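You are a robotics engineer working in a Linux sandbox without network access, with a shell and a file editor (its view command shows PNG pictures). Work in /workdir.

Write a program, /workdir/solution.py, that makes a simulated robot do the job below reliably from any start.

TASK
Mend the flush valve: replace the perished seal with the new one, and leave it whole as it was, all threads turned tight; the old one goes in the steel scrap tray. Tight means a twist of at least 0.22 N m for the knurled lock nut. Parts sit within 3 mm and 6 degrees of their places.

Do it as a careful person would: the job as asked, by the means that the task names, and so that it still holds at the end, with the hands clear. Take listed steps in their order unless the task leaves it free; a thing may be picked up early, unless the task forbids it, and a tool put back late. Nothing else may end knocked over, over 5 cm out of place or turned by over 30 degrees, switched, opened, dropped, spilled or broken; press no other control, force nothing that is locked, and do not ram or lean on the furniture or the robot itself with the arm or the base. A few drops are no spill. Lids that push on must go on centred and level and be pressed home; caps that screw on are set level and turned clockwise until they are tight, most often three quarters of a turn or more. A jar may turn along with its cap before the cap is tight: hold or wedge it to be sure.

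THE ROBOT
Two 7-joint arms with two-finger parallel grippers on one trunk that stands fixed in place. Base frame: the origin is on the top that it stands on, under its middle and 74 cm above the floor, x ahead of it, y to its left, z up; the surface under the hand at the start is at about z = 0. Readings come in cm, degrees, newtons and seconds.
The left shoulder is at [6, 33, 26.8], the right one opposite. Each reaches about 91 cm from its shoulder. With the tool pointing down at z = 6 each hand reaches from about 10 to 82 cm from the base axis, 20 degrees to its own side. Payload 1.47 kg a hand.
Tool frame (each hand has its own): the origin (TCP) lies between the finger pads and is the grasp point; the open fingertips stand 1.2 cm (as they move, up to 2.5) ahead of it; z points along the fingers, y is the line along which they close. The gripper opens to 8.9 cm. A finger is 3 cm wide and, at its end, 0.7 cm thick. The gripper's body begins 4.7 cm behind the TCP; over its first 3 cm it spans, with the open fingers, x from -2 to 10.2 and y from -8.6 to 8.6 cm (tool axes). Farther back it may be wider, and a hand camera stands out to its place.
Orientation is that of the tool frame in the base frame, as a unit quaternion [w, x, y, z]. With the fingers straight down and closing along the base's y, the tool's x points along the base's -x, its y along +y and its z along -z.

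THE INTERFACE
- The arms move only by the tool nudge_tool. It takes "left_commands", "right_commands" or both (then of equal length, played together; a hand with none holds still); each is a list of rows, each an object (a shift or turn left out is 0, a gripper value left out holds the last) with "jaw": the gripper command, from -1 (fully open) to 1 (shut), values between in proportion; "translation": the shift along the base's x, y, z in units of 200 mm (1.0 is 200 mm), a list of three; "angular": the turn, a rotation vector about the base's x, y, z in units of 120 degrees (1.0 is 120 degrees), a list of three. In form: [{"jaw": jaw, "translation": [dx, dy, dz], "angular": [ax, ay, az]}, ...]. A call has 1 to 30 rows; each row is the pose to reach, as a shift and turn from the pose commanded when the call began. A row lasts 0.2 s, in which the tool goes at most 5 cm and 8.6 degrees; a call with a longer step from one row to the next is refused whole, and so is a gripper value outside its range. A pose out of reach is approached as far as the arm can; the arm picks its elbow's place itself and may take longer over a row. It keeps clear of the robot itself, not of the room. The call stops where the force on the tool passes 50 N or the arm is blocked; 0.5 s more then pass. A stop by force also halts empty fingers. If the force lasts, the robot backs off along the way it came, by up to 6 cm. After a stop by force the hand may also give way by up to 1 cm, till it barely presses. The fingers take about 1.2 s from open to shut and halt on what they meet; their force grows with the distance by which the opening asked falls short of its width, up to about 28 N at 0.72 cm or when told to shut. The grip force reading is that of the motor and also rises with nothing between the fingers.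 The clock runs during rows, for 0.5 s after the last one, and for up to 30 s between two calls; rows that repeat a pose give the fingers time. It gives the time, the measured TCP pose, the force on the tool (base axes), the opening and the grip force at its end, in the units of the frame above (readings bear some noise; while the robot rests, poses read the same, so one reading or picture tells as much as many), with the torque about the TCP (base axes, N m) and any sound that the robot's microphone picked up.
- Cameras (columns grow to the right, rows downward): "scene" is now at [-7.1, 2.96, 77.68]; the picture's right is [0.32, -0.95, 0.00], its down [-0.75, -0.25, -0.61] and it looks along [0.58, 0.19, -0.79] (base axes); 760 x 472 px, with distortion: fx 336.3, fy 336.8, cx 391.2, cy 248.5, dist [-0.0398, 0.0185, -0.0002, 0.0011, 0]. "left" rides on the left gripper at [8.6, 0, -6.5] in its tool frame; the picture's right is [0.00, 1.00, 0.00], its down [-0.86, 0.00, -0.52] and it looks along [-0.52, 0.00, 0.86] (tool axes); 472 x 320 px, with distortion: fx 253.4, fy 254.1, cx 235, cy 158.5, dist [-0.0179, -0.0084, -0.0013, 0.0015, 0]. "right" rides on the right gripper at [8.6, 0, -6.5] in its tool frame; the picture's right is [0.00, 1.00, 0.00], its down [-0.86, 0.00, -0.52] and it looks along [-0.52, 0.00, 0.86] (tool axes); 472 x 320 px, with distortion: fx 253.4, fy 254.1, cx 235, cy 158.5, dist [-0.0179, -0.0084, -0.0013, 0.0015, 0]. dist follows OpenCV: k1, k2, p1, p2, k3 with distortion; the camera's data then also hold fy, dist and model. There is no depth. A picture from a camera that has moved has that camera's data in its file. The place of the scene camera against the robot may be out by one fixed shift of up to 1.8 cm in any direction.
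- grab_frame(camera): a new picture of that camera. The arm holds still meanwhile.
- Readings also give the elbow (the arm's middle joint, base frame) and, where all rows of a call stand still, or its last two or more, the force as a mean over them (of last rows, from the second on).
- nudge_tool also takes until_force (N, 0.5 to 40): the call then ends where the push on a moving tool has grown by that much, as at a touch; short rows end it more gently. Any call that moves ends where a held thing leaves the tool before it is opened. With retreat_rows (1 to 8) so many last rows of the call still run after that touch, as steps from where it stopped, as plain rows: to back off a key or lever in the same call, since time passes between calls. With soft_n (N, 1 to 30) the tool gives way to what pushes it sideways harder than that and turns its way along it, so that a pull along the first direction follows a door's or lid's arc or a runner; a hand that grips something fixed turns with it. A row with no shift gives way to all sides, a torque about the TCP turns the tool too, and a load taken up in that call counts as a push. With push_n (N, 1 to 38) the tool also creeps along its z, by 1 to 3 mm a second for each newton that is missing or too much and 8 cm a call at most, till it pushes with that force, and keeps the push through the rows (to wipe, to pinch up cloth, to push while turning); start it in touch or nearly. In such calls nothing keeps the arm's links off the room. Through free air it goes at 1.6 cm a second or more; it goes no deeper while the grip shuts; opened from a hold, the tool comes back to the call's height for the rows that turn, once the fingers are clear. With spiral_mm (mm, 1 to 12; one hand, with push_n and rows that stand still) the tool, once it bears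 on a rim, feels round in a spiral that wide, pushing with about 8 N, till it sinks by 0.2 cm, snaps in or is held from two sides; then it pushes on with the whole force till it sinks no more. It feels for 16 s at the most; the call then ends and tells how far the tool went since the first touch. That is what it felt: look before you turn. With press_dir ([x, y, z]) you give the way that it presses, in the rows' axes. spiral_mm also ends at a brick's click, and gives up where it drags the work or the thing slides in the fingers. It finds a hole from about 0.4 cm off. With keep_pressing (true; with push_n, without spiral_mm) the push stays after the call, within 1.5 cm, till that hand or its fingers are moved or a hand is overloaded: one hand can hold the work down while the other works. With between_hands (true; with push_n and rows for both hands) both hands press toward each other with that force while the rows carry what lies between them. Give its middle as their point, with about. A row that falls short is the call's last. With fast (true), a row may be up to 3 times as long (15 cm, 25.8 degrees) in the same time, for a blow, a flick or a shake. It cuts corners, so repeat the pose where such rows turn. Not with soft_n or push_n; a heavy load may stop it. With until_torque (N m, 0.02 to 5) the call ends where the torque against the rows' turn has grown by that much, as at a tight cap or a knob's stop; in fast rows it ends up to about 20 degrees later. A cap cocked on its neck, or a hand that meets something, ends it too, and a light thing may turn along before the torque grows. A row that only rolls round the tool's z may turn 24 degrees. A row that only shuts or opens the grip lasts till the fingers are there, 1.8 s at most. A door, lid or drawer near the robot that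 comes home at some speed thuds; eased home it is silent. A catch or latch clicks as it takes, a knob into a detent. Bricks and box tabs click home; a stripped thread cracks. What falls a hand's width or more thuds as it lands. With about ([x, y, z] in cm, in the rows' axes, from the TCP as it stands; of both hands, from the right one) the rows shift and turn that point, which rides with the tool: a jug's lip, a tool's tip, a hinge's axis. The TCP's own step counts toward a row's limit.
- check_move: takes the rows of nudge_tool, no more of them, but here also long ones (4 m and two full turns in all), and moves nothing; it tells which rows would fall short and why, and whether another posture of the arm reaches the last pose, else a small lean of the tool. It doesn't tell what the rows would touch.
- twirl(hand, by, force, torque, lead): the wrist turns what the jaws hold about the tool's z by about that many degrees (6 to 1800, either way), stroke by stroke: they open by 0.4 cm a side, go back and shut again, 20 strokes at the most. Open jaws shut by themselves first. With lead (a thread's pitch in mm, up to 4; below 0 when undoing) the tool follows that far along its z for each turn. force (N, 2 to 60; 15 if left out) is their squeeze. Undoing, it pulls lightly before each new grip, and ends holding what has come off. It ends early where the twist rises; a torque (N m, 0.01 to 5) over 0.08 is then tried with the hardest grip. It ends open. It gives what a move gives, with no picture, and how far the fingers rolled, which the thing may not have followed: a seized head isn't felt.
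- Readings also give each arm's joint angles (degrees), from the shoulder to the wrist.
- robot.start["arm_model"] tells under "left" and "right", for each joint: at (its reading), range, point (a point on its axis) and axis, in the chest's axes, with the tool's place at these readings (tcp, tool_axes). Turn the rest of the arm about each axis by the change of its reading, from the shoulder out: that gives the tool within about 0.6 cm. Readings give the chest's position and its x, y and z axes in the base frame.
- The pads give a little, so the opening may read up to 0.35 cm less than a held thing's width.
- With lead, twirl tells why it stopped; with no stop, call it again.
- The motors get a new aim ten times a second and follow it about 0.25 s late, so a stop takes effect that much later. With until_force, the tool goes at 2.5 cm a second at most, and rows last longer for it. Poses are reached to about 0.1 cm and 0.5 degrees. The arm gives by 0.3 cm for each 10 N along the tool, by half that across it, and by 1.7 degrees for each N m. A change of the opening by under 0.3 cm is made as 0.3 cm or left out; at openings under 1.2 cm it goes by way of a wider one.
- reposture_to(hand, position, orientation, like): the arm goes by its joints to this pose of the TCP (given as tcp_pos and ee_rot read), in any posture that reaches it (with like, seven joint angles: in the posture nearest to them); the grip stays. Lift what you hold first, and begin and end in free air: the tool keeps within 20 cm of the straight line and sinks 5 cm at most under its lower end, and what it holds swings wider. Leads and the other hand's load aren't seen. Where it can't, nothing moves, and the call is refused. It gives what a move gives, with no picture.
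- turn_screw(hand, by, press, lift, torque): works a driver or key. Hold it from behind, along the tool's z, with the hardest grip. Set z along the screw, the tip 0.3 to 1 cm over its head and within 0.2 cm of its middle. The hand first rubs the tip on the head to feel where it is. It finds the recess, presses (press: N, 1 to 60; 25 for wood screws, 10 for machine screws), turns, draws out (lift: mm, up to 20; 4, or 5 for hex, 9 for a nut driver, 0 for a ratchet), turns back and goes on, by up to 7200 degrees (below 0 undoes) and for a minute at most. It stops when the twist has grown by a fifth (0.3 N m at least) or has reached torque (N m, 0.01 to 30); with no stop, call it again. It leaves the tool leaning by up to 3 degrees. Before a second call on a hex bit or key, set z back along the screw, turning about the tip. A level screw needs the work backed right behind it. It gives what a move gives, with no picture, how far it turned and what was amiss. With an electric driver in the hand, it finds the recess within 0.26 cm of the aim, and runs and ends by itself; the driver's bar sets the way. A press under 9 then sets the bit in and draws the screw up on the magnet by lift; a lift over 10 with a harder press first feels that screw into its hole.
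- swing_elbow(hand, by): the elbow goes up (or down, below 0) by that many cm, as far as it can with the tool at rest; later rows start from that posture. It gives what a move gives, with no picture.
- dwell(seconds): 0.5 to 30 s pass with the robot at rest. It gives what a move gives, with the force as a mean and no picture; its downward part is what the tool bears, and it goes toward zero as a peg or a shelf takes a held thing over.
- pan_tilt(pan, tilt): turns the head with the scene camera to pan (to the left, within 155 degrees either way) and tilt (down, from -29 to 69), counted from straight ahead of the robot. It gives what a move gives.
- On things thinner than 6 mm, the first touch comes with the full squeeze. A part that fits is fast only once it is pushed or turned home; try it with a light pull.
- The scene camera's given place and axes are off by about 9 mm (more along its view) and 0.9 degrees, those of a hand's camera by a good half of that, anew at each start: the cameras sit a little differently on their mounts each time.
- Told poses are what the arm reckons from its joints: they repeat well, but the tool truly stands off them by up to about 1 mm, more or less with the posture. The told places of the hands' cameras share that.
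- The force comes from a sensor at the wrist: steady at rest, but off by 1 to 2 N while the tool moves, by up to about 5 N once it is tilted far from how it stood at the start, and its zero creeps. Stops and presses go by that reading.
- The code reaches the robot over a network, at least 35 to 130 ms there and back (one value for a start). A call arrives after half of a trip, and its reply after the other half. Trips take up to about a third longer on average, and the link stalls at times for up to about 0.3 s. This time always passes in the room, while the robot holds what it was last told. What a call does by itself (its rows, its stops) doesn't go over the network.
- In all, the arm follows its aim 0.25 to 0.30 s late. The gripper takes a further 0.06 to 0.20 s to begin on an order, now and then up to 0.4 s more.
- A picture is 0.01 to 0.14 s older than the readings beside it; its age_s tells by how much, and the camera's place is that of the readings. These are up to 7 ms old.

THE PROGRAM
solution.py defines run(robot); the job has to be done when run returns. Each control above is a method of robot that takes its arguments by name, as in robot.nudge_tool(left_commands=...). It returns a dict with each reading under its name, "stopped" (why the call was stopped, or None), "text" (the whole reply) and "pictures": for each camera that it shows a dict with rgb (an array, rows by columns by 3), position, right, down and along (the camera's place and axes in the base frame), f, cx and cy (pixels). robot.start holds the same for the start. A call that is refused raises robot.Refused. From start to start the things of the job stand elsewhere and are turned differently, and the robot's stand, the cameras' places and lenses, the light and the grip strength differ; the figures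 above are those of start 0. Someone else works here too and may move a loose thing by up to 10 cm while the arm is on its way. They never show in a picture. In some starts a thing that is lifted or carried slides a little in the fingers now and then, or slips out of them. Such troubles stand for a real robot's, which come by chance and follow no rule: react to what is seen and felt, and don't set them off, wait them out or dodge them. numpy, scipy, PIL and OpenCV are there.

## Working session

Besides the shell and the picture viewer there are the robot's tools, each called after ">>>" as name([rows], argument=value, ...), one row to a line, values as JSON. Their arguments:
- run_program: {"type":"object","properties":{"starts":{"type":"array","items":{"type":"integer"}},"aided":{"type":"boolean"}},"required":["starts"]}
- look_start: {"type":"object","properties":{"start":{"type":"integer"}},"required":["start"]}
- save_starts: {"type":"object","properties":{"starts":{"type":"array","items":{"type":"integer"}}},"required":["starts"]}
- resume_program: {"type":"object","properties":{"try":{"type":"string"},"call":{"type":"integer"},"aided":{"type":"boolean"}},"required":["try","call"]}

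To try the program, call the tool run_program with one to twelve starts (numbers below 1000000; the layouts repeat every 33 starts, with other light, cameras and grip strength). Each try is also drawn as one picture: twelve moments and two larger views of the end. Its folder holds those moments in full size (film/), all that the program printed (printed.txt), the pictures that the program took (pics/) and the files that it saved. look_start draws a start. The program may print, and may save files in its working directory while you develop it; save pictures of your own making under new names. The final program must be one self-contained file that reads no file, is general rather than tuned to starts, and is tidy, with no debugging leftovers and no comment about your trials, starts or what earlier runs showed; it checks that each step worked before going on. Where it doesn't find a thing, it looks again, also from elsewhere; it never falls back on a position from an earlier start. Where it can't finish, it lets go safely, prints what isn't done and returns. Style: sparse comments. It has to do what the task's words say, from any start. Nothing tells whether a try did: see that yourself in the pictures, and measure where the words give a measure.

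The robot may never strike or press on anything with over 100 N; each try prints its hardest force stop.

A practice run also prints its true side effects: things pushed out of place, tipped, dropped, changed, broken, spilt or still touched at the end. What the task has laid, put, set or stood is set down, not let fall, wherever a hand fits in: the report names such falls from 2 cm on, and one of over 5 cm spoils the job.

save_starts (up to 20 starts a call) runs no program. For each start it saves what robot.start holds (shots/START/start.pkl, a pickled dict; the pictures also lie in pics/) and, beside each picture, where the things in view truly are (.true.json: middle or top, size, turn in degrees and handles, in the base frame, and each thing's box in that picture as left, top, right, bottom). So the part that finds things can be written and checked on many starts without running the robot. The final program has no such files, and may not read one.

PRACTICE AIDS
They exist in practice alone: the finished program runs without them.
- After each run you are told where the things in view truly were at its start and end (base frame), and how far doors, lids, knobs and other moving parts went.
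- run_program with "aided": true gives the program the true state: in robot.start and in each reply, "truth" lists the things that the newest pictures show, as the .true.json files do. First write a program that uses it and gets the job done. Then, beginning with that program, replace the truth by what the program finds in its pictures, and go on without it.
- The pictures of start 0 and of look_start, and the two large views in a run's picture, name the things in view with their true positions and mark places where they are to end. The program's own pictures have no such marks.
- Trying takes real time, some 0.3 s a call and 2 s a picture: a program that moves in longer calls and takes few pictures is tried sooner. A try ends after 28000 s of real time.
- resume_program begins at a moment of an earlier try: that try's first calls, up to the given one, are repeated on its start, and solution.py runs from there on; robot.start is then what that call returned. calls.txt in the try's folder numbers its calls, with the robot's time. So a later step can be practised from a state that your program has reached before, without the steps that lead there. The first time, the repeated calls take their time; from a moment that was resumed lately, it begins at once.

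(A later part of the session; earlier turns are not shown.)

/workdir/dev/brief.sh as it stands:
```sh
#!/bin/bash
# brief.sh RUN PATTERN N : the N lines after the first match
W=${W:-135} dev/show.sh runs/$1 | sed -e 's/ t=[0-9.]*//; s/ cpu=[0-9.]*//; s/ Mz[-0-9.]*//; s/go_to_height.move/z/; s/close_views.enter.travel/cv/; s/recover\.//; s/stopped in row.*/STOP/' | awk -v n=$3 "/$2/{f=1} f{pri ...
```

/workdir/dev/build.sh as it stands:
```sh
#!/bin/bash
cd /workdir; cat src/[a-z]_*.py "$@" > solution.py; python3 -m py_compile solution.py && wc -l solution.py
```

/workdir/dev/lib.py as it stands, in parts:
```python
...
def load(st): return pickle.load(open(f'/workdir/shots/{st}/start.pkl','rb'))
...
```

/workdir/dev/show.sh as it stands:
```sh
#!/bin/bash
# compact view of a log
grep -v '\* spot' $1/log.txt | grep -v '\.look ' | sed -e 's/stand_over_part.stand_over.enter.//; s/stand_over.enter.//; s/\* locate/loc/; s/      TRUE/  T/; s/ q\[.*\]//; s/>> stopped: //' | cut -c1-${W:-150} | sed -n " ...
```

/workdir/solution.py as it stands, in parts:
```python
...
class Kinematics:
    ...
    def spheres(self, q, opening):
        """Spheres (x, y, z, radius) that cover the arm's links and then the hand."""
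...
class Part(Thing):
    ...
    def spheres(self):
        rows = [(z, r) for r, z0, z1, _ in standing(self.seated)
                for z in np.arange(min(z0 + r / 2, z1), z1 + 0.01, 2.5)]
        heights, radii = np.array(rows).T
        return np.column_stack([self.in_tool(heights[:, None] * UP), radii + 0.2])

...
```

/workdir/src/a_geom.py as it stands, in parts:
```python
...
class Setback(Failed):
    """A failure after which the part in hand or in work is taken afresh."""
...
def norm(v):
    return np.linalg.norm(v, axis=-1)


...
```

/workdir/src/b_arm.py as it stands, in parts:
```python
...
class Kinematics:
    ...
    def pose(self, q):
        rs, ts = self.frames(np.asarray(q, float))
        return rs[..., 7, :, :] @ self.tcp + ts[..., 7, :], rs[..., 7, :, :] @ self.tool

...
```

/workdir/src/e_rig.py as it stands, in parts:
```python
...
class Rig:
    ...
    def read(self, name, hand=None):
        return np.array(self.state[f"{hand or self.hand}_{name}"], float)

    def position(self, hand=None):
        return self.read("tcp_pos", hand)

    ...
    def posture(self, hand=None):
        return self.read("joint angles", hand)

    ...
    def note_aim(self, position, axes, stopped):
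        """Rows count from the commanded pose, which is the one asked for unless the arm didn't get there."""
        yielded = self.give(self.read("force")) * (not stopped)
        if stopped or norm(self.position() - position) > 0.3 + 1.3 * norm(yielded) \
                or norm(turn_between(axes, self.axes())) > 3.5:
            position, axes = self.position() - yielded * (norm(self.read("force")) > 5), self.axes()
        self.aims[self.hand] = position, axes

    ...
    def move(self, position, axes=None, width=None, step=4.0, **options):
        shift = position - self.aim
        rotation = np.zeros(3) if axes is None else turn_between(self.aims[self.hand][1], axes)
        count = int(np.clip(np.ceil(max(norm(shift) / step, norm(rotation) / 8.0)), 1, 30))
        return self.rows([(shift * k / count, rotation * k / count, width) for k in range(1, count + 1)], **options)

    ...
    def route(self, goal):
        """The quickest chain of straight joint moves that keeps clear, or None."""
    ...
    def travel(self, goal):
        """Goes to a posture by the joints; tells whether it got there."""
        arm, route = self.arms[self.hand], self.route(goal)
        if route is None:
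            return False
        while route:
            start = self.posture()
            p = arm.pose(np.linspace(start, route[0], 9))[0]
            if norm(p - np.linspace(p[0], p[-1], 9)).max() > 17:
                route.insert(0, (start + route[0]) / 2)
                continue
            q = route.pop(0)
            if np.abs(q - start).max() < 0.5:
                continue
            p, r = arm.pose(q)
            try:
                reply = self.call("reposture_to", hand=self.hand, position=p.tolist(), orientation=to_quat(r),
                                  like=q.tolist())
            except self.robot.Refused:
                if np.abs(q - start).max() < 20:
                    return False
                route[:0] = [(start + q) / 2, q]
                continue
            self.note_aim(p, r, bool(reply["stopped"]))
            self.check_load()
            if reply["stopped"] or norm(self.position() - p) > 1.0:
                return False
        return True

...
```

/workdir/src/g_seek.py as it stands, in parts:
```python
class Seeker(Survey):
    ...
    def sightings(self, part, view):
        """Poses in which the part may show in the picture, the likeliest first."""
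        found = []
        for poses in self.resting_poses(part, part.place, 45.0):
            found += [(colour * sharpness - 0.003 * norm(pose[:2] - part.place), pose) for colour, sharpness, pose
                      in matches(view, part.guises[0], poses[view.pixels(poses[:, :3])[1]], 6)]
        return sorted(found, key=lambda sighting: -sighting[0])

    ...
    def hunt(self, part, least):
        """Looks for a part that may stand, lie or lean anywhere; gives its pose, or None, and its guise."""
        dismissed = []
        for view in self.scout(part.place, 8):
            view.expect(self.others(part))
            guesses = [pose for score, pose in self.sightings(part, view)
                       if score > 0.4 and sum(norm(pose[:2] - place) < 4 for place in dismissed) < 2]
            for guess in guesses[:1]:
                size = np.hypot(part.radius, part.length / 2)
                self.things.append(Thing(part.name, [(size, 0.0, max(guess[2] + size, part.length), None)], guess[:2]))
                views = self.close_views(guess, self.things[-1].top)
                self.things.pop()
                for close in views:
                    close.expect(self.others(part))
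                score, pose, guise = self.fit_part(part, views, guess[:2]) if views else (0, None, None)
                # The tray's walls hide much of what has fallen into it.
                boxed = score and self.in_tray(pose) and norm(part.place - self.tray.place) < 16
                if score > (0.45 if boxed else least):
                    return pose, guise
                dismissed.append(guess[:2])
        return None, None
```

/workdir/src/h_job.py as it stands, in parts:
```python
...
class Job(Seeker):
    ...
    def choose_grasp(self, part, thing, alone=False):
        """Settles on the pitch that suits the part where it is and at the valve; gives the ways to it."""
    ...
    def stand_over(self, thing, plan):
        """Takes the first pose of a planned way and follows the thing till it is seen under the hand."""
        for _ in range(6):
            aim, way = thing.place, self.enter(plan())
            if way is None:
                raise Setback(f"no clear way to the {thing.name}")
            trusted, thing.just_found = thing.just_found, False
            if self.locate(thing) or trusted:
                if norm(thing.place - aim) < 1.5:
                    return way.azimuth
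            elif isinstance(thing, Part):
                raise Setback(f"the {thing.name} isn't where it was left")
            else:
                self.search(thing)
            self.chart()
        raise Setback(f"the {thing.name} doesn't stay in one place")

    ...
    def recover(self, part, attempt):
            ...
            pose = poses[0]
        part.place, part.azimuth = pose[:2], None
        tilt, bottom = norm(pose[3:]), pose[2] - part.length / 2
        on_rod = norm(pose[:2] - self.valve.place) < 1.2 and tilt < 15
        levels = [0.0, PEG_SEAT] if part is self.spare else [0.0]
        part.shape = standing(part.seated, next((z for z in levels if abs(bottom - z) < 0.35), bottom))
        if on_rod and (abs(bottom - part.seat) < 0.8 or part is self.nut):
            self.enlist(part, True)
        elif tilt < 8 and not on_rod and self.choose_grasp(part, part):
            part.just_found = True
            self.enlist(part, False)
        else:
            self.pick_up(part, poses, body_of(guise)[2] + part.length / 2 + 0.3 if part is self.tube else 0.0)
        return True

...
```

```bash
cd /workdir && cat > /tmp/sight.py <<'E'
import glob,re,ast,numpy as np
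rows=[]
for f in sorted(glob.glob('runs/0[23]*/log.txt')):
    if int(f.split('/')[1][:3])<24: continue
    truth={}; lines=open(f).read().split('\n')
    for i,l in enumerate(lines):
        if 'TRUE' in l:
            for n,v in re.findall(r'(\w+)(\[[^\]]*\])',l): truth[n]=np.array(ast.literal_eval(v))
        if '* sightings' in l:
            s=ast.literal_eval(l.split('sightings')[1].strip())
            if not s or s[0][0]<0.7: continue
            fit=None
            for m in lines[i+1:i+25]:
                if '* sightings' in m: break
                if '* fit_part' in m: fit=ast.literal_eval(m.split('fit_part')[1].strip())[0]; break
            d={n:np.linalg.norm(v[:2]-s[0][1][:2]) for n,v in truth.items()}
            n=min(d,key=d.get) if d else None
            rows.append((s[0][0],fit,n,round(float(d[n]),1) if n else None,f.split('/')[1],s[0][1]))
print(len(rows))
for r in sorted(rows,key=lambda r:-r[0]):
    if r[1] is None or r[1]<0.72 or (r[3] or 0)>1.5: print(r)
E
python3 /tmp/sight.py; grep -n "" runs/033_start40/calls.txt | sed -n 212,226p | cut -c1-150
```

```text
130
(0.99, 0.54, 'nut', 0.0, '028_start8', [42.4, 11.3, 0.8, 0.0, 0.0])
(0.98, 0.66, 'old', 0.0, '031_start7', [19.6, -22.1, 0.2, 0.0, 0.0])
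(0.98, 0.53, 'old', 0.1, '031_start7', [19.6, -22.2, 0.2, 0.0, 0.0])
(0.98, 0.5, 'old', 0.2, '033_start39', [56.4, 13.5, 0.2, 0.0, 0.0])
(0.98, 0.47, 'old', 0.2, '033_start39', [56.5, 13.4, 0.2, 0.0, 0.0])
(0.98, 0.21, 'old', 0.1, '033_start39', [56.5, 13.6, 0.2, 0.0, 0.0])
(0.98, 0.47, 'old', 0.2, '033_start39', [56.4, 13.5, 0.2, 0.0, 0.0])
(0.97, 0.67, 'old', 0.1, '031_start7', [19.5, -22.2, 0.2, 0.0, 0.0])
(0.97, 0.47, 'old', 0.0, '033_start39', [56.6, 13.6, 0.2, 0.0, 0.0])
(0.97, 0.57, 'old', 0.1, '033_start39', [56.5, 13.6, 0.2, 0.0, 0.0])
(0.97, 0.18, 'old', 0.1, '033_start39', [56.5, 13.6, 0.2, 0.0, 0.0])
(0.97, 0.59, 'old', 0.3, '033_start39', [56.4, 13.4, 0.2, 0.0, 0.0])
(0.97, 0.57, 'old', 0.1, '033_start39', [56.5, 13.6, 0.2, 0.0, 0.0])
(0.97, 0.4, 'old', 0.2, '033_start39', [56.5, 13.4, 0.2, 0.0, 0.0])
(0.96, 0.45, 'old', 0.3, '033_start39', [56.4, 13.4, 0.2, 0.0, 0.0])
(0.96, 0.51, 'old', 0.4, '033_start39', [56.3, 13.4, 0.2, 0.0, 0.0])
(0.96, 0.46, 'old', 0.1, '033_start39', [56.5, 13.6, 0.2, 0.0, 0.0])
(0.95, 0.43, 'nut', 0.2, '028_start8', [42.5, 11.5, 0.8, 0.0, 0.0])
(0.95, None, 'old', 0.2, '033_start39', [56.5, 13.8, 0.2, 0.0, 0.0])
(0.94, None, 'old', 0.2, '031_start7', [19.5, -21.9, 0.2, 0.0, 0.0])
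(0.93, 0.51, 'nut', 0.1, '028_start8', [42.5, 11.2, 0.8, 0.0, 0.0])
(0.93, None, 'old', 0.1, '031_start7', [19.5, -22.0, 0.2, 0.0, 0.0])
(0.93, 0.37, 'old', 0.1, '033_start39', [56.7, 13.7, 0.2, 0.0, 0.0])
(0.92, 0.41, 'old', 0.1, '031_start7', [19.6, -22.0, 0.2, 0.0, 0.0])
(0.92, 0.66, 'old', 0.1, '031_start7', [19.5, -22.0, 0.2, 0.0, 0.0])
(0.92, 0.47, 'old', 0.1, '031_start7', [19.7, -22.2, 0.2, 0.0, 0.0])
(0.91, 0.65, 'old', 0.1, '031_start7', [19.5, -22.0, 0.2, 0.0, 0.0])
(0.91, 0.66, 'old', 0.1, '031_start7', [19.5, -22.0, 0.2, 0.0, 0.0])
(0.9, 0.65, 'old', 0.2, '031_start7', [19.4, -22.0, 0.2, 0.0, 0.0])
(0.9, 0.42, 'old', 0.2, '031_start7', [19.5, -22.3, 0.2, 0.0, 0.0])
(0.9, 0.39, 'old', 0.0, '031_start7', [19.6, -22.1, 0.2, 0.0, 0.0])
(0.89, 0.41, 'old', 0.1, '031_start7', [19.6, -22.2, 0.2, 0.0, 0.0])
(0.87, 0.43, 'old', 0.2, '031_start7', [19.4, -22.2, 0.2, 0.0, 0.0])
(0.87, 0.51, 'old', 0.1, '031_start7', [19.7, -22.2, 0.2, 0.0, 0.0])
(0.87, 0.65, 'old', 0.1, '031_start7', [19.5, -22.1, 0.2, 0.0, 0.0])
(0.87, 0.66, 'old', 0.1, '031_start7', [19.6, -22.2, 0.2, 0.0, 0.0])
(0.87, 0.4, 'old', 0.2, '031_start7', [19.5, -22.3, 0.2, 0.0, 0.0])
(0.87, 0.43, 'old', 0.1, '031_start7', [19.6, -22.2, 0.2, 0.0, 0.0])
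(0.86, 0.56, 'old', 0.2, '031_start7', [19.4, -22.0, 0.2, 0.0, 0.0])
(0.86, 0.4, 'old', 0.1, '031_start7', [19.5, -22.2, 0.2, 0.0, 0.0])
(0.86, 0.49, 'old', 0.1, '031_start7', [19.7, -22.2, 0.2, 0.0, 0.0])
(0.85, None, 'tube', 0.2, '028_start7', [15.7, -40.3, 2.2, -90.0, 28.4])
(0.85, None, 'tube', 0.2, '028_start7', [15.7, -40.3, 2.2, -89.8, 28.5])
(0.85, None, 'tube', 0.2, '028_start7', [15.7, -40.3, 2.2, -89.9, 28.1])
(0.85, None, 'tube', 0.2, '028_start7', [15.7, -40.3, 2.2, -89.8, 28.2])
(0.85, None, 'tube', 0.1, '028_start7', [15.7, -40.2, 2.2, -90.1, 28.4])
(0.85, 0.46, 'old', 0.3, '031_start7', [19.9, -22.0, 0.2, 0.0, 0.0])
(0.85, 0.43, 'old', 0.0, '031_start7', [19.6, -22.1, 0.2, 0.0, 0.0])
(0.84, 0.4, 'old', 0.1, '031_start7', [19.6, -22.2, 0.2, 0.0, 0.0])
(0.82, 0.68, 'hous', 1.0, '031_start1', [8.1, 8.7, 2.9, -73.2, -53.4])
(0.82, 0.69, 'hous', 1.0, '031_start1', [8.1, 8.7, 2.9, -73.8, -53.2])
(0.81, 0.7, 'hous', 1.1, '031_start1', [8.1, 8.8, 2.9, -74.1, -52.9])
(0.81, 0.69, 'hous', 0.2, '031_start1', [8.8, 7.7, 2.9, 68.1, 50.1])
(0.78, None, 'old', 0.1, '031_start7', [19.5, -22.2, 0.2, 0.0, 0.0])
(0.78, 0.35, 'old', 0.1, '033_start39', [56.7, 13.6, 0.2, 0.0, 0.0])
(0.77, 0.0, 'old', 0.1, '031_start7', [19.7, -22.1, 0.2, 0.0, 0.0])
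(0.71, 0.46, 'nut', 1.2, '028_start8', [41.3, 11.7, 1.7, 97.1, 27.6])
(0.7, 0.46, 'old', 0.7, '027_start11', [81.5, 12.8, 0.2, 0.0, 0.0])
(0.7, 0.0, 'nut', 1.8, '027_start11', [57.4, 19.6, 0.2, 0.0, 0.0])
212:212 311.2 s nudge_tool
213:213 312.6 s nudge_tool
214:214 313.9 s reposture_to
215:215 314.0 s grab_frame
216:216 315.7 s reposture_to
217:217 315.8 s grab_frame
218:218 317.2 s reposture_to
219:219 318.9 s reposture_to
220:220 319.0 s grab_frame
221:221 321.4 s nudge_tool
222:222 322.3 s nudge_tool
223:223 323.8 s reposture_to
224:224 323.9 s grab_frame
225:225 325.5 s reposture_to
226:226 326.7 s reposture_to
```

```bash
cd /workdir && python3 - <<'E'
import re
p='src/e_rig.py'; s=open(p).read()
old=s[s.index("            except self.robot.Refused:\n                if np.abs(q - start).max() < 20:"):s.index("            self.note_aim(p, r, bool(reply")]
new='''            except self.robot.Refused:
                if np.abs(q - start).max() >= 20:
                    route[:0] = [(start + q) / 2, q]
                # Close to its own shoulder the arm takes only straight moves.
                elif self.move(p, r) or norm(self.position() - p) > 1.0 or np.abs(self.posture() - q).max() > 8:
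                    return False
                continue
'''
s=s.replace(old,new); open(p,'w').write(s)
p='src/g_seek.py'; s=open(p).read()
s=s.replace('''            guesses = [pose for score, pose in self.sightings(part, view)
                       if score > 0.4 and sum(norm(pose[:2] - place) < 4 for place in dismissed) < 2]
            for guess in guesses[:1]:
''','''            guesses = [(score, pose) for score, pose in self.sightings(part, view)
                       if score > 0.4 and sum(norm(pose[:2] - place) < 4 for place in dismissed) < 2]
            for first_score, guess in guesses[:1]:
''')
s=s.replace('''                    return pose, guise
                dismissed.append''','''                    return pose, guise
                # Beside a tall thing the close views may be poorer than the first one.
                if first_score > 0.87:
                    return guess, part.guises[0]
                dismissed.append''')
open(p,'w').write(s)
E
sed -n '/def travel/,/def enter/p' src/e_rig.py
echo "REPLAY = ('/workdir/runs/033_start40/replay.pkl', 218)" > /tmp/opt2.py; dev/build.sh dev/log.py /tmp/opt2.py
```

```text
    def travel(self, goal):
        """Goes to a posture by the joints; tells whether it got there."""
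        arm, route = self.arms[self.hand], self.route(goal)
        if route is None:
            return False
        while route:
            start = self.posture()
            p = arm.pose(np.linspace(start, route[0], 9))[0]
            if norm(p - np.linspace(p[0], p[-1], 9)).max() > 17:
                route.insert(0, (start + route[0]) / 2)
                continue
            q = route.pop(0)
            if np.abs(q - start).max() < 0.5:
                continue
            p, r = arm.pose(q)
            try:
                reply = self.call("reposture_to", hand=self.hand, position=p.tolist(), orientation=to_quat(r),
                                  like=q.tolist())
            except self.robot.Refused:
                if np.abs(q - start).max() >= 20:
                    route[:0] = [(start + q) / 2, q]
                # Close to its own shoulder the arm takes only straight moves.
                elif self.move(p, r) or norm(self.position() - p) > 1.0 or np.abs(self.posture() - q).max() > 8:
                    return False
                continue
            self.note_aim(p, r, bool(reply["stopped"]))
            self.check_load()
            if reply["stopped"] or norm(self.position() - p) > 1.0:
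                return False
        return True

    def enter(self, ways):
2140 solution.py
```

>>> resume_program(try="033_start40", call=220, aided=true)

```text
start 40: the program ran to its end; ended at 426 s after 104 calls; force stops 0; side effects: none; picture: runs/034_start40/film.png
truly, at the start (base frame, cm): flush valve base middle [3.0, -19.4, 8.1], turned -99.0 degrees; valve housing middle [3.0, -19.4, 7.8], turned -99.0 degrees; knurled lock nut middle [3.0, -19.4, 15.2], turned -99.0 degrees; scrap top [17.6, 6.4, 0.4], turned -76.0 degrees; valve leaflet middle [39.7, -27.4, 13.3], turned -93.0 degrees; small t-shirt middle [37.8, -61.1, 3.2], its own corners (two of the hem, then the upper outer ends) [[29.9, -61.5, 0.1], [37.1, -60.7, 0.1], [42.7, -70.9, 0.1], [32.3, -53.4, 0.1]], the middle of its top edge [46.2, -63.3, 0.5], 21% lying open; purple towel middle [35.8, 17.3, 1.8], its own corners [[33.6, 24.0, 0.3], [26.6, 9.3, 0.3], [47.6, 7.5, 0.3], [35.6, 22.7, 4.8]], 32% lying open; radiator bleed key middle [67.6, 19.5, 0.0], turned to -0.0 degrees (shut 0.0, open 90.0); steel scrap tray middle [17.6, 6.4, 1.4], turned -76.0 degrees
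truly, at the end (base frame, cm): flush valve base middle [3.1, -19.6, 8.1], turned -97.0 degrees; new seal middle [19.2, -35.1, 0.3], turned 156.0 degrees; overflow tube middle [-7.5, -46.6, 4.5], turned 98.0 degrees; valve float middle [-7.4, -46.5, 2.3], turned 98.0 degrees; valve housing middle [16.5, -22.5, 6.6], turned -142.0 degrees; knurled lock nut middle [18.0, -12.0, 0.8], turned -86.0 degrees; perished seal middle [17.7, 6.3, 0.7], turned 37.0 degrees; scrap top [17.6, 6.5, 0.4], turned -76.0 degrees; valve leaflet middle [39.7, -27.4, 13.3], turned -93.0 degrees; seal board middle [9.2, -52.4, 1.4], turned -112.0 degrees; small t-shirt middle [37.8, -61.1, 3.2], its own corners (two of the hem, then the upper outer ends) [[29.9, -61.5, 0.1], [37.1, -60.7, 0.1], [42.7, -70.9, 0.1], [32.3, -53.4, 0.1]], the middle of its top edge [46.2, -63.3, 0.5], 21% lying open; radiator bleed key middle [67.6, 19.5, 0.0], turned to -0.0 degrees (shut 0.0, open 90.0); purple towel middle [35.8, 17.3, 1.8], its own corners [[33.6, 24.0, 0.3], [26.6, 9.3, 0.3], [47.6, 7.5, 0.3], [35.6, 22.7, 4.8]], 32% lying open; steel scrap tray middle [17.6, 6.5, 1.4], turned -76.0 degrees
truly, parts that move: radiator bleed key turns from 0 (shut) to 90 (open) degrees: -0 at the start, -0 to -0 on the way, -0 at the end
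Trying again: the new seal slipped out of the fingers
Trying again: no clear way to the new seal
Trying again: no clear way to the new seal
Trying again: no clear way to the new seal
Trying again: no clear way to the new seal
Trying again: no clear way to the new seal
Trying again: no clear way to the new seal
Stopped: no clear way to the new seal
Not done: put on the new seal; put on the overflow tube; put on the housing; screw the lock nut on tight
calls 322 sim 426.1 real 189
```

```bash
cd /workdir && W=210 dev/brief.sh 034_start40 '^218' 30; python3 - <<'E'
import pickle,numpy as np
s,rec=pickle.load(open('/workdir/runs/034_start40/replay.pkl','rb'))
for i in range(216,236):
    n,kw,rep=rec[i]
    if n=='reposture_to': print(i+1,n,np.round(kw['position'],1),np.round(kw['like']), 'REF' if isinstance(rep,str) else np.round(rep['right_joint angles']))
    elif n=='nudge_tool': print(i+1,n,rep['right_tcp_pos'],np.round(rep['right_joint angles']),rep['stopped'])
E
```

```text
217 reposture_to [ 19.  -35.1  20.6] [-30. -84.  13. 169.  13.  95.  33.] [-30. -84.  13. 169.  13.  95.  32.]
219 reposture_to [ 19.2 -35.1  16. ] [-26. -88.  16. 177.  16.  90.  49.] REF
220 nudge_tool [19.2, -35.07, 16.65] [-41. -92.  25. 175.  26.  96.  34.] None
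221 reposture_to [ 19.2 -35.1  16. ] [-26. -88.  16. 177.  16.  90.  64.] REF
222 reposture_to [ 19.1 -35.1  16.4] [-34. -90.  20. 176.  21.  93.  49.] REF
223 nudge_tool [19.11, -35.0, 16.65] [-41. -92.  25. 175.  26.  97.  34.] None
224 reposture_to [ 19.2 -35.1  16. ] [  8. -88. -16. 177. -16.  90.  83.] REF
225 reposture_to [ 18.  -35.1  17.4] [-16. -90.   5. 176.   5.  94.  58.] REF
226 reposture_to [ 18.3 -34.9  17.3] [-29. -91.  15. 176.  15.  95.  46.] REF
227 nudge_tool [19.11, -34.99, 16.65] [-41. -92.  25. 175.  26.  97.  34.] None
228 nudge_tool [19.11, -34.99, 16.82] [-41. -92.  25. 175.  25.  97.  34.] None
229 nudge_tool [19.11, -34.99, 16.81] [-41. -92.  25. 175.  25.  97.  34.] None
230 reposture_to [ 29.2 -39.2  38. ] [ -8. -54.   0. 136.  -7.  89.  37.] [ -8. -54.   0. 135.  -7.  89.  36.]
232 reposture_to [ 19.9 -35.4  28.1] [ 13. -76.   6. 158. -14.  99.   2.] [ 14. -77.   6. 158. -14.  99.   2.]
233 reposture_to [ 19.  -35.   20.6] [ 11. -84. -13. 169. -13.  95. -21.] [ 11. -84. -12. 169. -12.  95. -21.]
235 reposture_to [ 18.  -28.3  27.5] [  9. -85.  10. 159.   6.  99.   8.] [  9. -85.  10. 159.   5.  99.   8.]
236 reposture_to [ 19.  -35.   20.6] [-29. -84.  13. 169.  13.  95.  33.] [-28. -84.  12. 169.  12.  95.  34.]
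```

```bash
cd /workdir && grep -n "just_found" src/*.py && python3 - <<'E'
p='src/e_rig.py'; s=open(p).read()
old=s[s.index("                if np.abs(q - start).max() >= 20:"):s.index("            self.note_aim(p, r, bool(reply")]
new='''                if np.abs(q - start).max() < 20:
                    return False
                route[:0] = [(start + q) / 2, q]
                continue
'''
s=s.replace(old,new); open(p,'w').write(s)
p='src/h_job.py'; s=open(p).read()
s=s.replace('''            if way is None:
                raise Setback(f"no clear way to the {thing.name}")
''','''            thing.cornered = way is None
            if thing.cornered:
                raise Setback(f"no clear way to the {thing.name}")
''')
s=s.replace("elif tilt < 8 and not on_rod and self.choose_grasp(part, part):","elif tilt < 8 and not (on_rod or part.cornered) and self.choose_grasp(part, part):")
open(p,'w').write(s)
E
cat src/d_room.py
```

```text
src/d_room.py:6:        self.just_found = False
src/g_seek.py:71:                thing.just_found = True
src/h_job.py:146:            trusted, thing.just_found = thing.just_found, False
src/h_job.py:434:            part.just_found = True


class Thing:
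    def __init__(self, name, shape, place=None):
        self.name, self.shape, self.place = name, shape, place
        self.just_found = False

    @property
    def top(self):
        return max(c[2] for c in self.shape)

    @property
    def bottom(self):
        return min(c[1] for c in self.shape)

    @property
    def radius(self):
        return max(c[0] for c in self.shape)

    def gap(self, spheres):
        """Room between the spheres and the thing, leaving out its flat foot."""
        out, gaps = norm(spheres[..., :2] - self.place), np.full(spheres.shape[:-1], 100.0)
        for r, _, z1, _ in self.shape:
            if z1 > 1.3:
                gaps = np.minimum(gaps, np.hypot(np.maximum(out - r, 0), np.maximum(spheres[..., 2] - z1, 0)))
        return gaps - spheres[..., 3]


class Tray(Thing):
    yaw = 0.0

    def beyond(self, points):
        """Level distance from the walls, below 0 inside them."""
        offsets = np.abs((points[..., :2] - self.place) @ turn(self.yaw * UP)[:2, :2]) - TRAY[:2]
        return norm(np.maximum(offsets, 0)) + np.minimum(offsets.max(-1), 0)

    def gap(self, spheres):
        return np.hypot(self.beyond(spheres), np.maximum(spheres[..., 2] - TRAY[2], 0)) - spheres[..., 3] + 0.4


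class Part(Thing):
    """A piece of the valve; the pads take it at the height middle, with the hand at one of the pitches."""

    def __init__(self, name, seated, width, middle, pitches):
        super().__init__(name, standing(seated))
        self.seated, self.seat, self.length = seated, min(c[1] for c in seated), self.top
        self.width, self.middle, self.pitches = width, middle, pitches
        self.thin = self.length < 1
        self.spread = width + (1.3 if self.thin else 2.0)
        self.azimuth = self.azimuth_at_valve = self.onward = None
        self.facing = np.zeros(3)
        self.guises = [standing(seated, -self.length / 2)]
        self.grasp(pitches[0])

    def grasp(self, pitch, flush=False):
        """Sets the TCP hold above the underside and behind the axis; flush fingers end level with the underside."""
        sine, cosine = np.sin(np.radians(pitch)), np.cos(np.radians(pitch))
        self.pitch, self.flush = pitch, flush
        self.hold, self.behind = self.middle + 1.25 * sine, 1.25 * cosine
        if flush:
            self.hold = finger_depth(self.width, pitch)
            self.behind = tip_ahead(self.width) * cosine - FINGER_CORNER * np.clip(4 * cosine, -1, 1) * sine

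    def in_tool(self, points):
        return (points - [-self.behind, 0, self.hold]) @ hand_axes(0.0, self.pitch)

    def spheres(self):
        rows = [(z, r) for r, z0, z1, _ in standing(self.seated)
                for z in np.arange(min(z0 + r / 2, z1), z1 + 0.01, 2.5)]
        heights, radii = np.array(rows).T
        return np.column_stack([self.in_tool(heights[:, None] * UP), radii + 0.2])

    def hulls(self):
        return [self.in_tool(corners) for corners in hulls_of(standing(self.seated))]


def disc(radius):
    line = np.arange(-int(radius), int(radius) + 1)
    return np.hypot(*np.meshgrid(line, line)) <= radius


class Room:
    """The table's outline, and a height map of all on it that the hand cameras haven't seen to be bare top."""

    CELL, LAYERS = 1.5, 19

    def __init__(self):
        self.cells = np.stack(np.meshgrid(np.arange(-81, 120, self.CELL), np.arange(-120, 120, self.CELL),
                                          indexing="ij"), -1)
        self.wood = np.zeros(self.cells.shape[:2], bool)
        self.looked = np.zeros_like(self.wood)
        self.known = np.zeros_like(self.wood)
        self.empty = np.zeros(self.wood.shape + (self.LAYERS,), bool)
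        self.centre, self.sides, self.half = np.zeros(2), np.eye(2), np.array([30.0, 45.0])
        self.back, self.distance, self.bare, self.bulky = np.zeros(2), None, None, None

    def floor_points(self, mask):
        return np.column_stack([self.cells[mask], np.zeros(mask.sum())])

    def outline(self, views):
        everywhere, covered = np.ones_like(self.wood), np.zeros_like(self.wood)
        for view in views:
            index, seen = view.pixels(self.floor_points(everywhere))
            self.wood |= (view.classes["wood"][index] & seen).reshape(self.wood.shape)
            covered |= seen.reshape(self.wood.shape)
        labels, count = ndimage.label(ndimage.binary_dilation(ndimage.binary_opening(self.wood, disc(2)), disc(3)))
        near = np.bincount(labels[norm(self.cells) < 45], minlength=count + 1)[1:]
        if not near.any():
            raise Failed("the table top can't be seen")
        top = self.wood & (labels == near.argmax() + 1)
        centre, size, angle = cv2.minAreaRect(self.cells[top].astype(np.float32))
        self.centre, self.half, self.sides = np.array(centre), np.array(size) / 2, turn(angle * UP)[:2, :2]
        # A wall may stand close behind the long side where the bulky things are kept.
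        across = self.sides[:, self.half.argmin()]
        clutter = self.cells[covered & ~self.wood & (self.beyond(self.cells) < -3)]
        self.back = across * np.sign(((clutter - self.centre) @ across).sum())

    def beyond(self, points):
        return (np.abs((points[..., :2] - self.centre) @ self.sides) - self.half).max(-1)

    def carve(self, view, valve):
        todo = (self.beyond(self.cells) < 4) & ~self.empty.all(-1)
        points = self.floor_points(todo)[:, None] + np.arange(self.LAYERS)[:, None] * self.CELL * UP
        index, seen = view.pixels(points)
        rays = view.eye() - points
        seen &= rays[..., 2] > 0.5 * norm(rays)
        wood = cv2.morphologyEx(view.classes["wood"].astype(np.uint8), cv2.MORPH_OPEN, np.ones((5, 5), np.uint8))
        self.empty[todo] |= seen & (wood[index] > 0)
        seen, rays = seen[:, 0], rays[:, 0]
        if valve.place is not None:
            seen &= cast(valve.shape, view.eye() - at(valve.place, 0), -rays, -1.5)[1] < 0
        self.looked[todo] |= seen & (rays[:, 2] > 0.7 * norm(rays))

    def explain(self, place, radius):
        self.known |= norm(self.cells - place[:2]) < radius

    def unclear(self):
        return (self.beyond(self.cells) < -2) & ~self.empty[..., 0] & ~self.known

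    def settle(self):
        unclear = self.unclear()
        cores = ndimage.binary_opening(unclear & self.looked, disc(1.5)) | ndimage.binary_opening(unclear, disc(4))
        solid = unclear & ndimage.binary_dilation(cores, disc(2))
        solid |= ndimage.binary_closing(solid, disc(2)) & ~self.known
        layers = np.where(self.empty.all(-1), 0, self.LAYERS - np.argmin(self.empty[..., ::-1], -1))
        height = layers * (solid | (self.beyond(self.cells) > 12))
        self.distance = self.CELL * (ndimage.distance_transform_edt(
            np.arange(self.LAYERS + 8) >= height[..., None]).astype(np.float32) - 0.5)
        self.bare = self.CELL * ndimage.distance_transform_edt(self.empty[..., 0] & ~solid)
        self.bulky = ndimage.binary_erosion(solid & self.looked, disc(2))

    def is_open(self, places):
        index = np.rint((places - self.cells[0, 0]) / self.CELL).astype(int).clip(0, np.array(self.bulky.shape) - 1)
        return (self.beyond(places) < 1) & ~self.bulky[tuple(index.T)]

    def gap(self, spheres):
        index = (spheres[..., :3] - at(self.cells[0, 0], self.CELL / 2)) / self.CELL
        above = self.CELL * np.maximum(index[..., 2] - self.distance.shape[2] + 1, 0)
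        things = ndimage.map_coordinates(self.distance, np.moveaxis(index, -1, 0), order=1, mode="nearest") + above
        wall = self.half.min() + 11 - (spheres[..., :2] - self.centre) @ self.back
        return np.minimum(things, wall) - spheres[..., 3]
```

```bash
cd /workdir && sed -i 's/        self.just_found = False$/        self.just_found = self.cornered = False/' src/d_room.py && dev/build.sh dev/log.py /tmp/opt2.py
```

```text
2139 solution.py
```

>>> resume_program(try="033_start40", call=220, aided=true)

```text
start 40: the program ran to its end; ended at 444 s after 82 calls; force stops 0; side effects: none; picture: runs/035_start40/film.png
truly, at the start (base frame, cm): flush valve base middle [3.0, -19.4, 8.1], turned -99.0 degrees; valve housing middle [3.0, -19.4, 7.8], turned -99.0 degrees; knurled lock nut middle [3.0, -19.4, 15.2], turned -99.0 degrees; scrap top [17.6, 6.4, 0.4], turned -76.0 degrees; valve leaflet middle [39.7, -27.4, 13.3], turned -93.0 degrees; small t-shirt middle [37.8, -61.1, 3.2], its own corners (two of the hem, then the upper outer ends) [[29.9, -61.5, 0.1], [37.1, -60.7, 0.1], [42.7, -70.9, 0.1], [32.3, -53.4, 0.1]], the middle of its top edge [46.2, -63.3, 0.5], 21% lying open; purple towel middle [35.8, 17.3, 1.8], its own corners [[33.6, 24.0, 0.3], [26.6, 9.3, 0.3], [47.6, 7.5, 0.3], [35.6, 22.7, 4.8]], 32% lying open; radiator bleed key middle [67.6, 19.5, 0.0], turned to -0.0 degrees (shut 0.0, open 90.0); steel scrap tray middle [17.6, 6.4, 1.4], turned -76.0 degrees
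truly, at the end (base frame, cm): flush valve base middle [3.1, -19.6, 8.1], turned -97.0 degrees; valve housing middle [16.5, -22.5, 6.6], turned -142.0 degrees; knurled lock nut middle [18.0, -12.0, 0.8], turned -86.0 degrees; perished seal middle [17.7, 6.3, 0.7], turned 37.0 degrees; scrap top [17.6, 6.5, 0.4], turned -76.0 degrees; valve leaflet middle [39.7, -27.4, 13.3], turned -93.0 degrees; seal board middle [9.2, -52.4, 1.4], turned -112.0 degrees; radiator bleed key middle [67.6, 19.5, 0.0], turned to -0.0 degrees (shut 0.0, open 90.0); small t-shirt middle [37.8, -61.1, 3.2], its own corners (two of the hem, then the upper outer ends) [[29.9, -61.5, 0.1], [37.1, -60.7, 0.1], [42.7, -70.9, 0.1], [32.3, -53.4, 0.1]], the middle of its top edge [46.2, -63.3, 0.5], 21% lying open; purple towel middle [35.8, 17.3, 1.8], its own corners [[33.6, 24.0, 0.3], [26.6, 9.3, 0.3], [47.6, 7.5, 0.3], [35.6, 22.7, 4.8]], 32% lying open
truly, parts that move: radiator bleed key turns from 0 (shut) to 90 (open) degrees: -0 at the start, -0 to -0 on the way, -0 at the end
Trying again: the new seal slipped out of the fingers
Trying again: no clear way to the new seal
Trying again: the new seal can't be gripped
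Trying again: the new seal can't be gripped
Trying again: the new seal can't be gripped
Trying again: the new seal can't be gripped
Trying again: the new seal can't be gripped
Stopped: the new seal can't be gripped
Not done: put on the new seal; put on the overflow tube; put on the housing; screw the lock nut on tight
calls 300 sim 443.5 real 209
```

```bash
cd /workdir && W=200 dev/brief.sh 035_start40 '^225' 32; python3 - <<'E'
import pickle,numpy as np
s,rec=pickle.load(open('/workdir/runs/035_start40/replay.pkl','rb'))
for i in range(228,246):
    n,kw,rep=rec[i]
    if n=='reposture_to': print(i+1,n,np.round(kw['position'],1),np.round(kw['like']), 'REF' if isinstance(rep,str) else np.round(rep['right_joint angles']))
    elif n=='nudge_tool': print(i+1,n,rep['right_tcp_pos'],np.round(rep['right_joint angles']),rep['stopped'])
print(s['arm_model']['right']['range'])
E
```

```text
225 z R p[18.98 -35.13 30.02] az120 F[0.0 0.1 0.0] w8.83
226 grip R p[18.98 -35.13 30.00] az120 F[0.0 0.2 0.1] w8.83
227 hunt.scout.travel R p[29.15 -39.20 38.02] az135 F[0.0 0.6 -0.3] w8.83
    * sightings [(1.02, [19.0, -35.0, 0.2, 0.0, 0.0])]
229 hunt.cv R p[19.84 -35.43 28.10] az-169 F[0.0 0.4 0.1] w8.83
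230 hunt.cv R p[19.01 -34.97 20.60] az-150 F[-0.3 -0.2 -0.2] w8.83
232 hunt.cv R p[18.00 -28.32 27.54] az-176 F[0.2 0.3 0.0] w8.83
233 hunt.cv R p[18.98 -35.01 20.61] az120 F[-0.3 0.2 0.2] w8.83
    * fit_part (1.07, [19.18, -35.11, 0.25, 0.0, 0.0], -0.25)
235 pick_up.travel R p[19.13 -35.42 18.70] az90 F[-0.3 0.2 0.2] w8.83
236 pick_up.grip R p[19.13 -35.40 18.69] az90 F[-0.3 0.2 0.1] w6.57
237 pick_up.z R p[19.13 -35.40 11.46] az90 F[-0.4 0.3 0.3] w6.57
238 pick_up.close_in.lower.z R p[19.11 -35.39 5.91] az90 F[-0.3 -0.2 0.4] w6.57
239 pick_up.close_in.lower.z R p[19.11 -35.38 5.81] az90 F[-0.5 0.2 0.2] w6.57
240 z R p[19.11 -35.43 29.98] az90 F[-0.3 -0.1 0.2] w6.57
241 grip R p[19.12 -35.43 29.98] az90 F[-0.2 -0.2 -0.1] w8.83
242 hunt.scout.travel R p[29.13 -39.20 37.96] az135 F[-0.3 -0.2 0.1] w8.83
    * sightings [(1.02, [19.1, -35.0, 0.2, 0.0, 0.0])]
244 hunt.cv R p[20.10 -33.71 38.28] az-174 F[-0.2 0.1 0.3] w8.83
245 hunt.cv R p[19.00 -35.00 20.55] az-150 F[-0.3 0.2 -0.1] w8.83
247 hunt.cv R p[18.94 -33.18 28.31] az-151 F[0.4 0.2 -0.3] w8.83
248 hunt.cv R p[19.05 -34.99 20.56] az120 F[0.0 -0.5 -0.1] w8.83
    * fit_part (1.07, [19.17, -35.1, 0.25, 0.0, 0.0], -0.25)
250 pick_up.travel R p[19.19 -35.41 18.79] az90 F[-0.3 0.0 0.2] w8.83
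251 pick_up.grip R p[19.17 -35.39 18.77] az90 F[-0.2 -0.5 0.4] w6.57
252 pick_up.z R p[19.16 -35.36 11.38] az90 F[-0.4 0.3 0.1] w6.57
253 pick_up.close_in.lower.z R p[19.17 -35.38 5.92] az90 F[-0.6 -0.2 0.2] w6.57
254 pick_up.close_in.lower.z R p[19.15 -35.37 5.81] az90 F[-0.4 -0.1 0.3] w6.57
255 z R p[19.09 -35.37 30.02] az90 F[0.1 -0.2 0.2] w6.57
256 grip R p[19.09 -35.36 30.00] az90 F[-0.1 -0.2 0.2] w8.83
257 hunt.scout.travel R p[29.13 -39.17 38.04] az135 F[0.2 0.1 -0.4] w8.83
    * sightings [(1.02, [19.0, -35.0, 0.2, 0.0, 0.0])]
229 reposture_to [ 19.9 -35.4  28.1] [ 13. -76.   6. 158. -14.  99.   2.] [ 14. -77.   6. 158. -14.  99.   2.]
230 reposture_to [ 19.  -35.   20.6] [ 11. -84. -13. 169. -13.  95. -21.] [ 11. -84. -12. 169. -12.  95. -21.]
232 reposture_to [ 18.  -28.3  27.5] [  9. -85.   9. 159.   5.  99.   8.] [  9. -85.   9. 159.   5.  99.   8.]
233 reposture_to [ 19.  -35.   20.6] [-29. -84.  13. 169.  13.  95.  33.] [-28. -84.  12. 169.  12.  95.  34.]
235 reposture_to [ 19.2 -35.4  18.7] [-55. -47.  -0. 164.  22.  97.  31.] [-54. -47.  -1. 164.  21.  96.  32.]
236 nudge_tool [19.13, -35.4, 18.69] [-54. -47.  -1. 164.  21.  96.  32.] None
237 nudge_tool [19.13, -35.4, 11.46] [-52. -37.  -0. 172.  23.  80.  26.] None
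238 nudge_tool [19.11, -35.39, 5.91] [-50. -23.  -0. 174.  27.  64.  20.] None
239 nudge_tool [19.11, -35.38, 5.81] [-50. -23.  -0. 174.  27.  64.  20.] None
240 nudge_tool [19.11, -35.43, 29.98] [-47. -50.  -7. 148.  20. 113.  43.] None
241 nudge_tool [19.12, -35.43, 29.98] [-47. -50.  -7. 148.  20. 113.  43.] None
242 reposture_to [ 29.2 -39.2  38. ] [ -8. -54.   0. 136.  -7.  89.  37.] [ -8. -54.   0. 136.  -7.  89.  36.]
244 reposture_to [ 20.2 -33.8  38.3] [ 11. -82.  -3. 144.  -6.  98.   1.] [ 11. -82.  -3. 144.  -6.  98.   1.]
245 reposture_to [ 19.1 -35.   20.6] [ 12. -84. -13. 169. -13.  95. -21.] [ 11. -84. -12. 169. -12.  95. -21.]
[[-175.0, 175.0], [-116.0, 118.0], [-175.0, 175.0], [-3.0, 181.0], [-175.0, 175.0], [-95.0, 178.0], [-175.0, 175.0]]
```

```bash
cd /workdir && cat > /tmp/elb.py <<'E'
import glob,pickle,numpy as np,sys
sys.path.insert(0,'dev')
g={}; exec(open('solution.py').read().split('\nimport pickle')[0],g)
for f in sorted(glob.glob('runs/0[23]*/replay.pkl')):
    if int(f.split('/')[1][:3])<26: continue
    s,rec=pickle.load(open(f,'rb'))
    arms={h:g['Kinematics'](s,h) for h in ('left','right')}
    best=[]; ref=[]
    for n,kw,rep in rec:
        if isinstance(rep,str):
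            if n=='reposture_to':
                q=np.array(kw['like']); sp=arms[kw['hand']].spheres(q,6.); ref.append((round(q[3]),round(float(g['sphere_gap'](sp[17:],sp[:9])),1)))
            continue
        if n in('nudge_tool','reposture_to'):
            h=kw.get('hand') or ('left' if 'left_commands' in kw else 'right')
            q=np.array(rep[h+'_joint angles'])
            if q[3]>165:
                sp=arms[h].spheres(q,rep[h+'_opening']); best.append((round(q[3],1),round(float(g['sphere_gap'](sp[17:],sp[:9])),1),n[:3]))
    if best or ref: print(f.split('/')[1],'max',max(best) if best else None,'mingap',min(best,key=lambda b:b[1]) if best else None,'ref',sorted(set(ref))[:6])
E
python3 /tmp/elb.py
```

```text
026_start0 max (np.float64(175.9), 1.3, 'nud') mingap (np.float64(175.9), 1.3, 'nud') ref []
026_start10 max (np.float64(173.6), 3.6, 'nud') mingap (np.float64(173.6), 3.6, 'nud') ref []
026_start3 max (np.float64(172.1), 7.1, 'nud') mingap (np.float64(170.4), 1.8, 'nud') ref []
026_start7 max (np.float64(175.3), 2.6, 'nud') mingap (np.float64(167.1), 0.9, 'nud') ref [(123, 28.6)]
027_start0 max (np.float64(166.3), 10.6, 'rep') mingap (np.float64(166.3), 10.6, 'rep') ref []
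027_start1 max (np.float64(173.8), 6.0, 'nud') mingap (np.float64(167.7), 2.0, 'nud') ref [(113, 18.1)]
027_start11 max (np.float64(169.9), 8.8, 'rep') mingap (np.float64(165.6), 2.6, 'rep') ref []
027_start4 max (np.float64(177.5), 2.0, 'rep') mingap (np.float64(169.7), 1.0, 'nud') ref []
028_start1 max (np.float64(170.1), 7.4, 'nud') mingap (np.float64(167.7), 2.0, 'nud') ref []
028_start13 max (np.float64(177.3), 4.3, 'rep') mingap (np.float64(170.5), 2.1, 'nud') ref []
028_start2 max (np.float64(167.3), 10.1, 'rep') mingap (np.float64(167.3), 10.1, 'rep') ref [(46, 39.1), (57, 34.0)]
028_start3 max (np.float64(176.1), 4.9, 'nud') mingap (np.float64(170.3), 1.7, 'nud') ref [(114, 25.8)]
028_start7 max (np.float64(175.5), 2.6, 'nud') mingap (np.float64(172.8), 0.6, 'rep') ref [(153, 9.4), (168, 0.9), (168, 6.8), (169, 2.3), (171, 0.7), (171, 0.8)]
028_start8 max (np.float64(166.1), 4.0, 'rep') mingap (np.float64(166.1), 4.0, 'rep') ref []
029_start31 max None mingap None ref [(56, 39.1)]
030_start103 max (np.float64(174.7), 6.1, 'nud') mingap (np.float64(171.6), 1.8, 'nud') ref []
030_start106 max (np.float64(177.2), 2.1, 'nud') mingap (np.float64(174.0), 0.7, 'nud') ref []
030_start112 max (np.float64(177.9), 3.8, 'nud') mingap (np.float64(169.6), 1.8, 'nud') ref []
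030_start114 max (np.float64(174.6), 6.2, 'nud') mingap (np.float64(168.1), 2.2, 'nud') ref []
030_start116 max (np.float64(173.3), 7.1, 'nud') mingap (np.float64(170.9), 2.9, 'nud') ref [(127, 26.0)]
030_start18 max (np.float64(176.6), 2.8, 'nud') mingap (np.float64(172.5), 0.8, 'nud') ref []
030_start19 max (np.float64(174.6), 4.1, 'nud') mingap (np.float64(170.7), 0.1, 'nud') ref []
030_start20 max (np.float64(174.9), 5.5, 'rep') mingap (np.float64(170.4), 2.6, 'nud') ref []
030_start21 max (np.float64(173.7), 6.0, 'nud') mingap (np.float64(170.8), 1.2, 'nud') ref []
030_start25 max (np.float64(173.1), 3.5, 'nud') mingap (np.float64(170.0), 1.4, 'nud') ref []
030_start28 max None mingap None ref [(71, 37.7)]
030_start32 max (np.float64(166.3), 10.2, 'rep') mingap (np.float64(166.3), 10.2, 'rep') ref []
031_start1 max (np.float64(170.3), 6.8, 'nud') mingap (np.float64(167.6), 2.0, 'nud') ref []
031_start13 max (np.float64(176.8), 4.0, 'rep') mingap (np.float64(172.1), 1.0, 'rep') ref [(129, 6.3)]
031_start16 max None mingap None ref [(46, 39.6)]
031_start2 max (np.float64(169.1), 9.3, 'nud') mingap (np.float64(169.1), 9.2, 'nud') ref [(152, 13.9)]
031_start7 max (np.float64(176.1), 5.1, 'rep') mingap (np.float64(172.2), 0.8, 'nud') ref [(101, 26.6), (103, 27.0), (114, 30.6), (154, 1.4), (169, 1.0), (169, 1.1)]
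031_start9 max (np.float64(177.1), 4.3, 'rep') mingap (np.float64(177.1), 4.3, 'rep') ref []
032_start13 max (np.float64(175.2), 5.2, 'nud') mingap (np.float64(169.4), 2.0, 'nud') ref [(140, 10.6)]
032_start2 max (np.float64(167.5), 10.0, 'rep') mingap (np.float64(167.5), 10.0, 'rep') ref []
032_start5 max (np.float64(170.1), 7.9, 'rep') mingap (np.float64(170.1), 7.9, 'rep') ref []
032_start9 max (np.float64(177.0), 4.5, 'rep') mingap (np.float64(177.0), 4.5, 'rep') ref []
033_start33 max None mingap None ref [(32, 39.8)]
033_start35 max (np.float64(166.3), 10.6, 'rep') mingap (np.float64(166.3), 10.6, 'rep') ref []
033_start36 max (np.float64(176.6), 4.7, 'nud') mingap (np.float64(170.7), 1.7, 'nud') ref []
033_start37 max (np.float64(173.9), 4.2, 'nud') mingap (np.float64(169.6), 1.1, 'nud') ref []
033_start38 max (np.float64(170.6), 7.7, 'rep') mingap (np.float64(170.6), 7.7, 'rep') ref []
033_start39 max (np.float64(173.9), 5.9, 'rep') mingap (np.float64(173.9), 5.9, 'rep') ref [(64, 38.4)]
033_start40 max (np.float64(175.6), 2.1, 'nud') mingap (np.float64(167.4), 0.7, 'nud') ref [(171, 1.5), (173, 1.4), (173, 1.5), (173, 1.8), (173, 1.9), (177, 1.8)]
033_start41 max (np.float64(166.5), 10.6, 'nud') mingap (np.float64(166.5), 10.6, 'nud') ref []
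033_start46 max (np.float64(175.3), 4.8, 'nud') mingap (np.float64(170.2), 1.4, 'nud') ref []
033_start48 max (np.float64(176.3), 4.9, 'nud') mingap (np.float64(171.2), 1.4, 'nud') ref []
034_start40 max (np.float64(175.6), 2.1, 'nud') mingap (np.float64(174.9), -0.2, 'nud') ref [(169, 0.3), (176, 0.8), (176, 0.9), (176, 1.0), (176, 1.1), (176, 1.4)]
035_start40 max (np.float64(175.6), 2.1, 'nud') mingap (np.float64(167.4), 0.7, 'nud') ref [(171, 1.5), (173, 1.4), (173, 1.8), (177, 1.8), (177, 2.0), (177, 2.1)]
```

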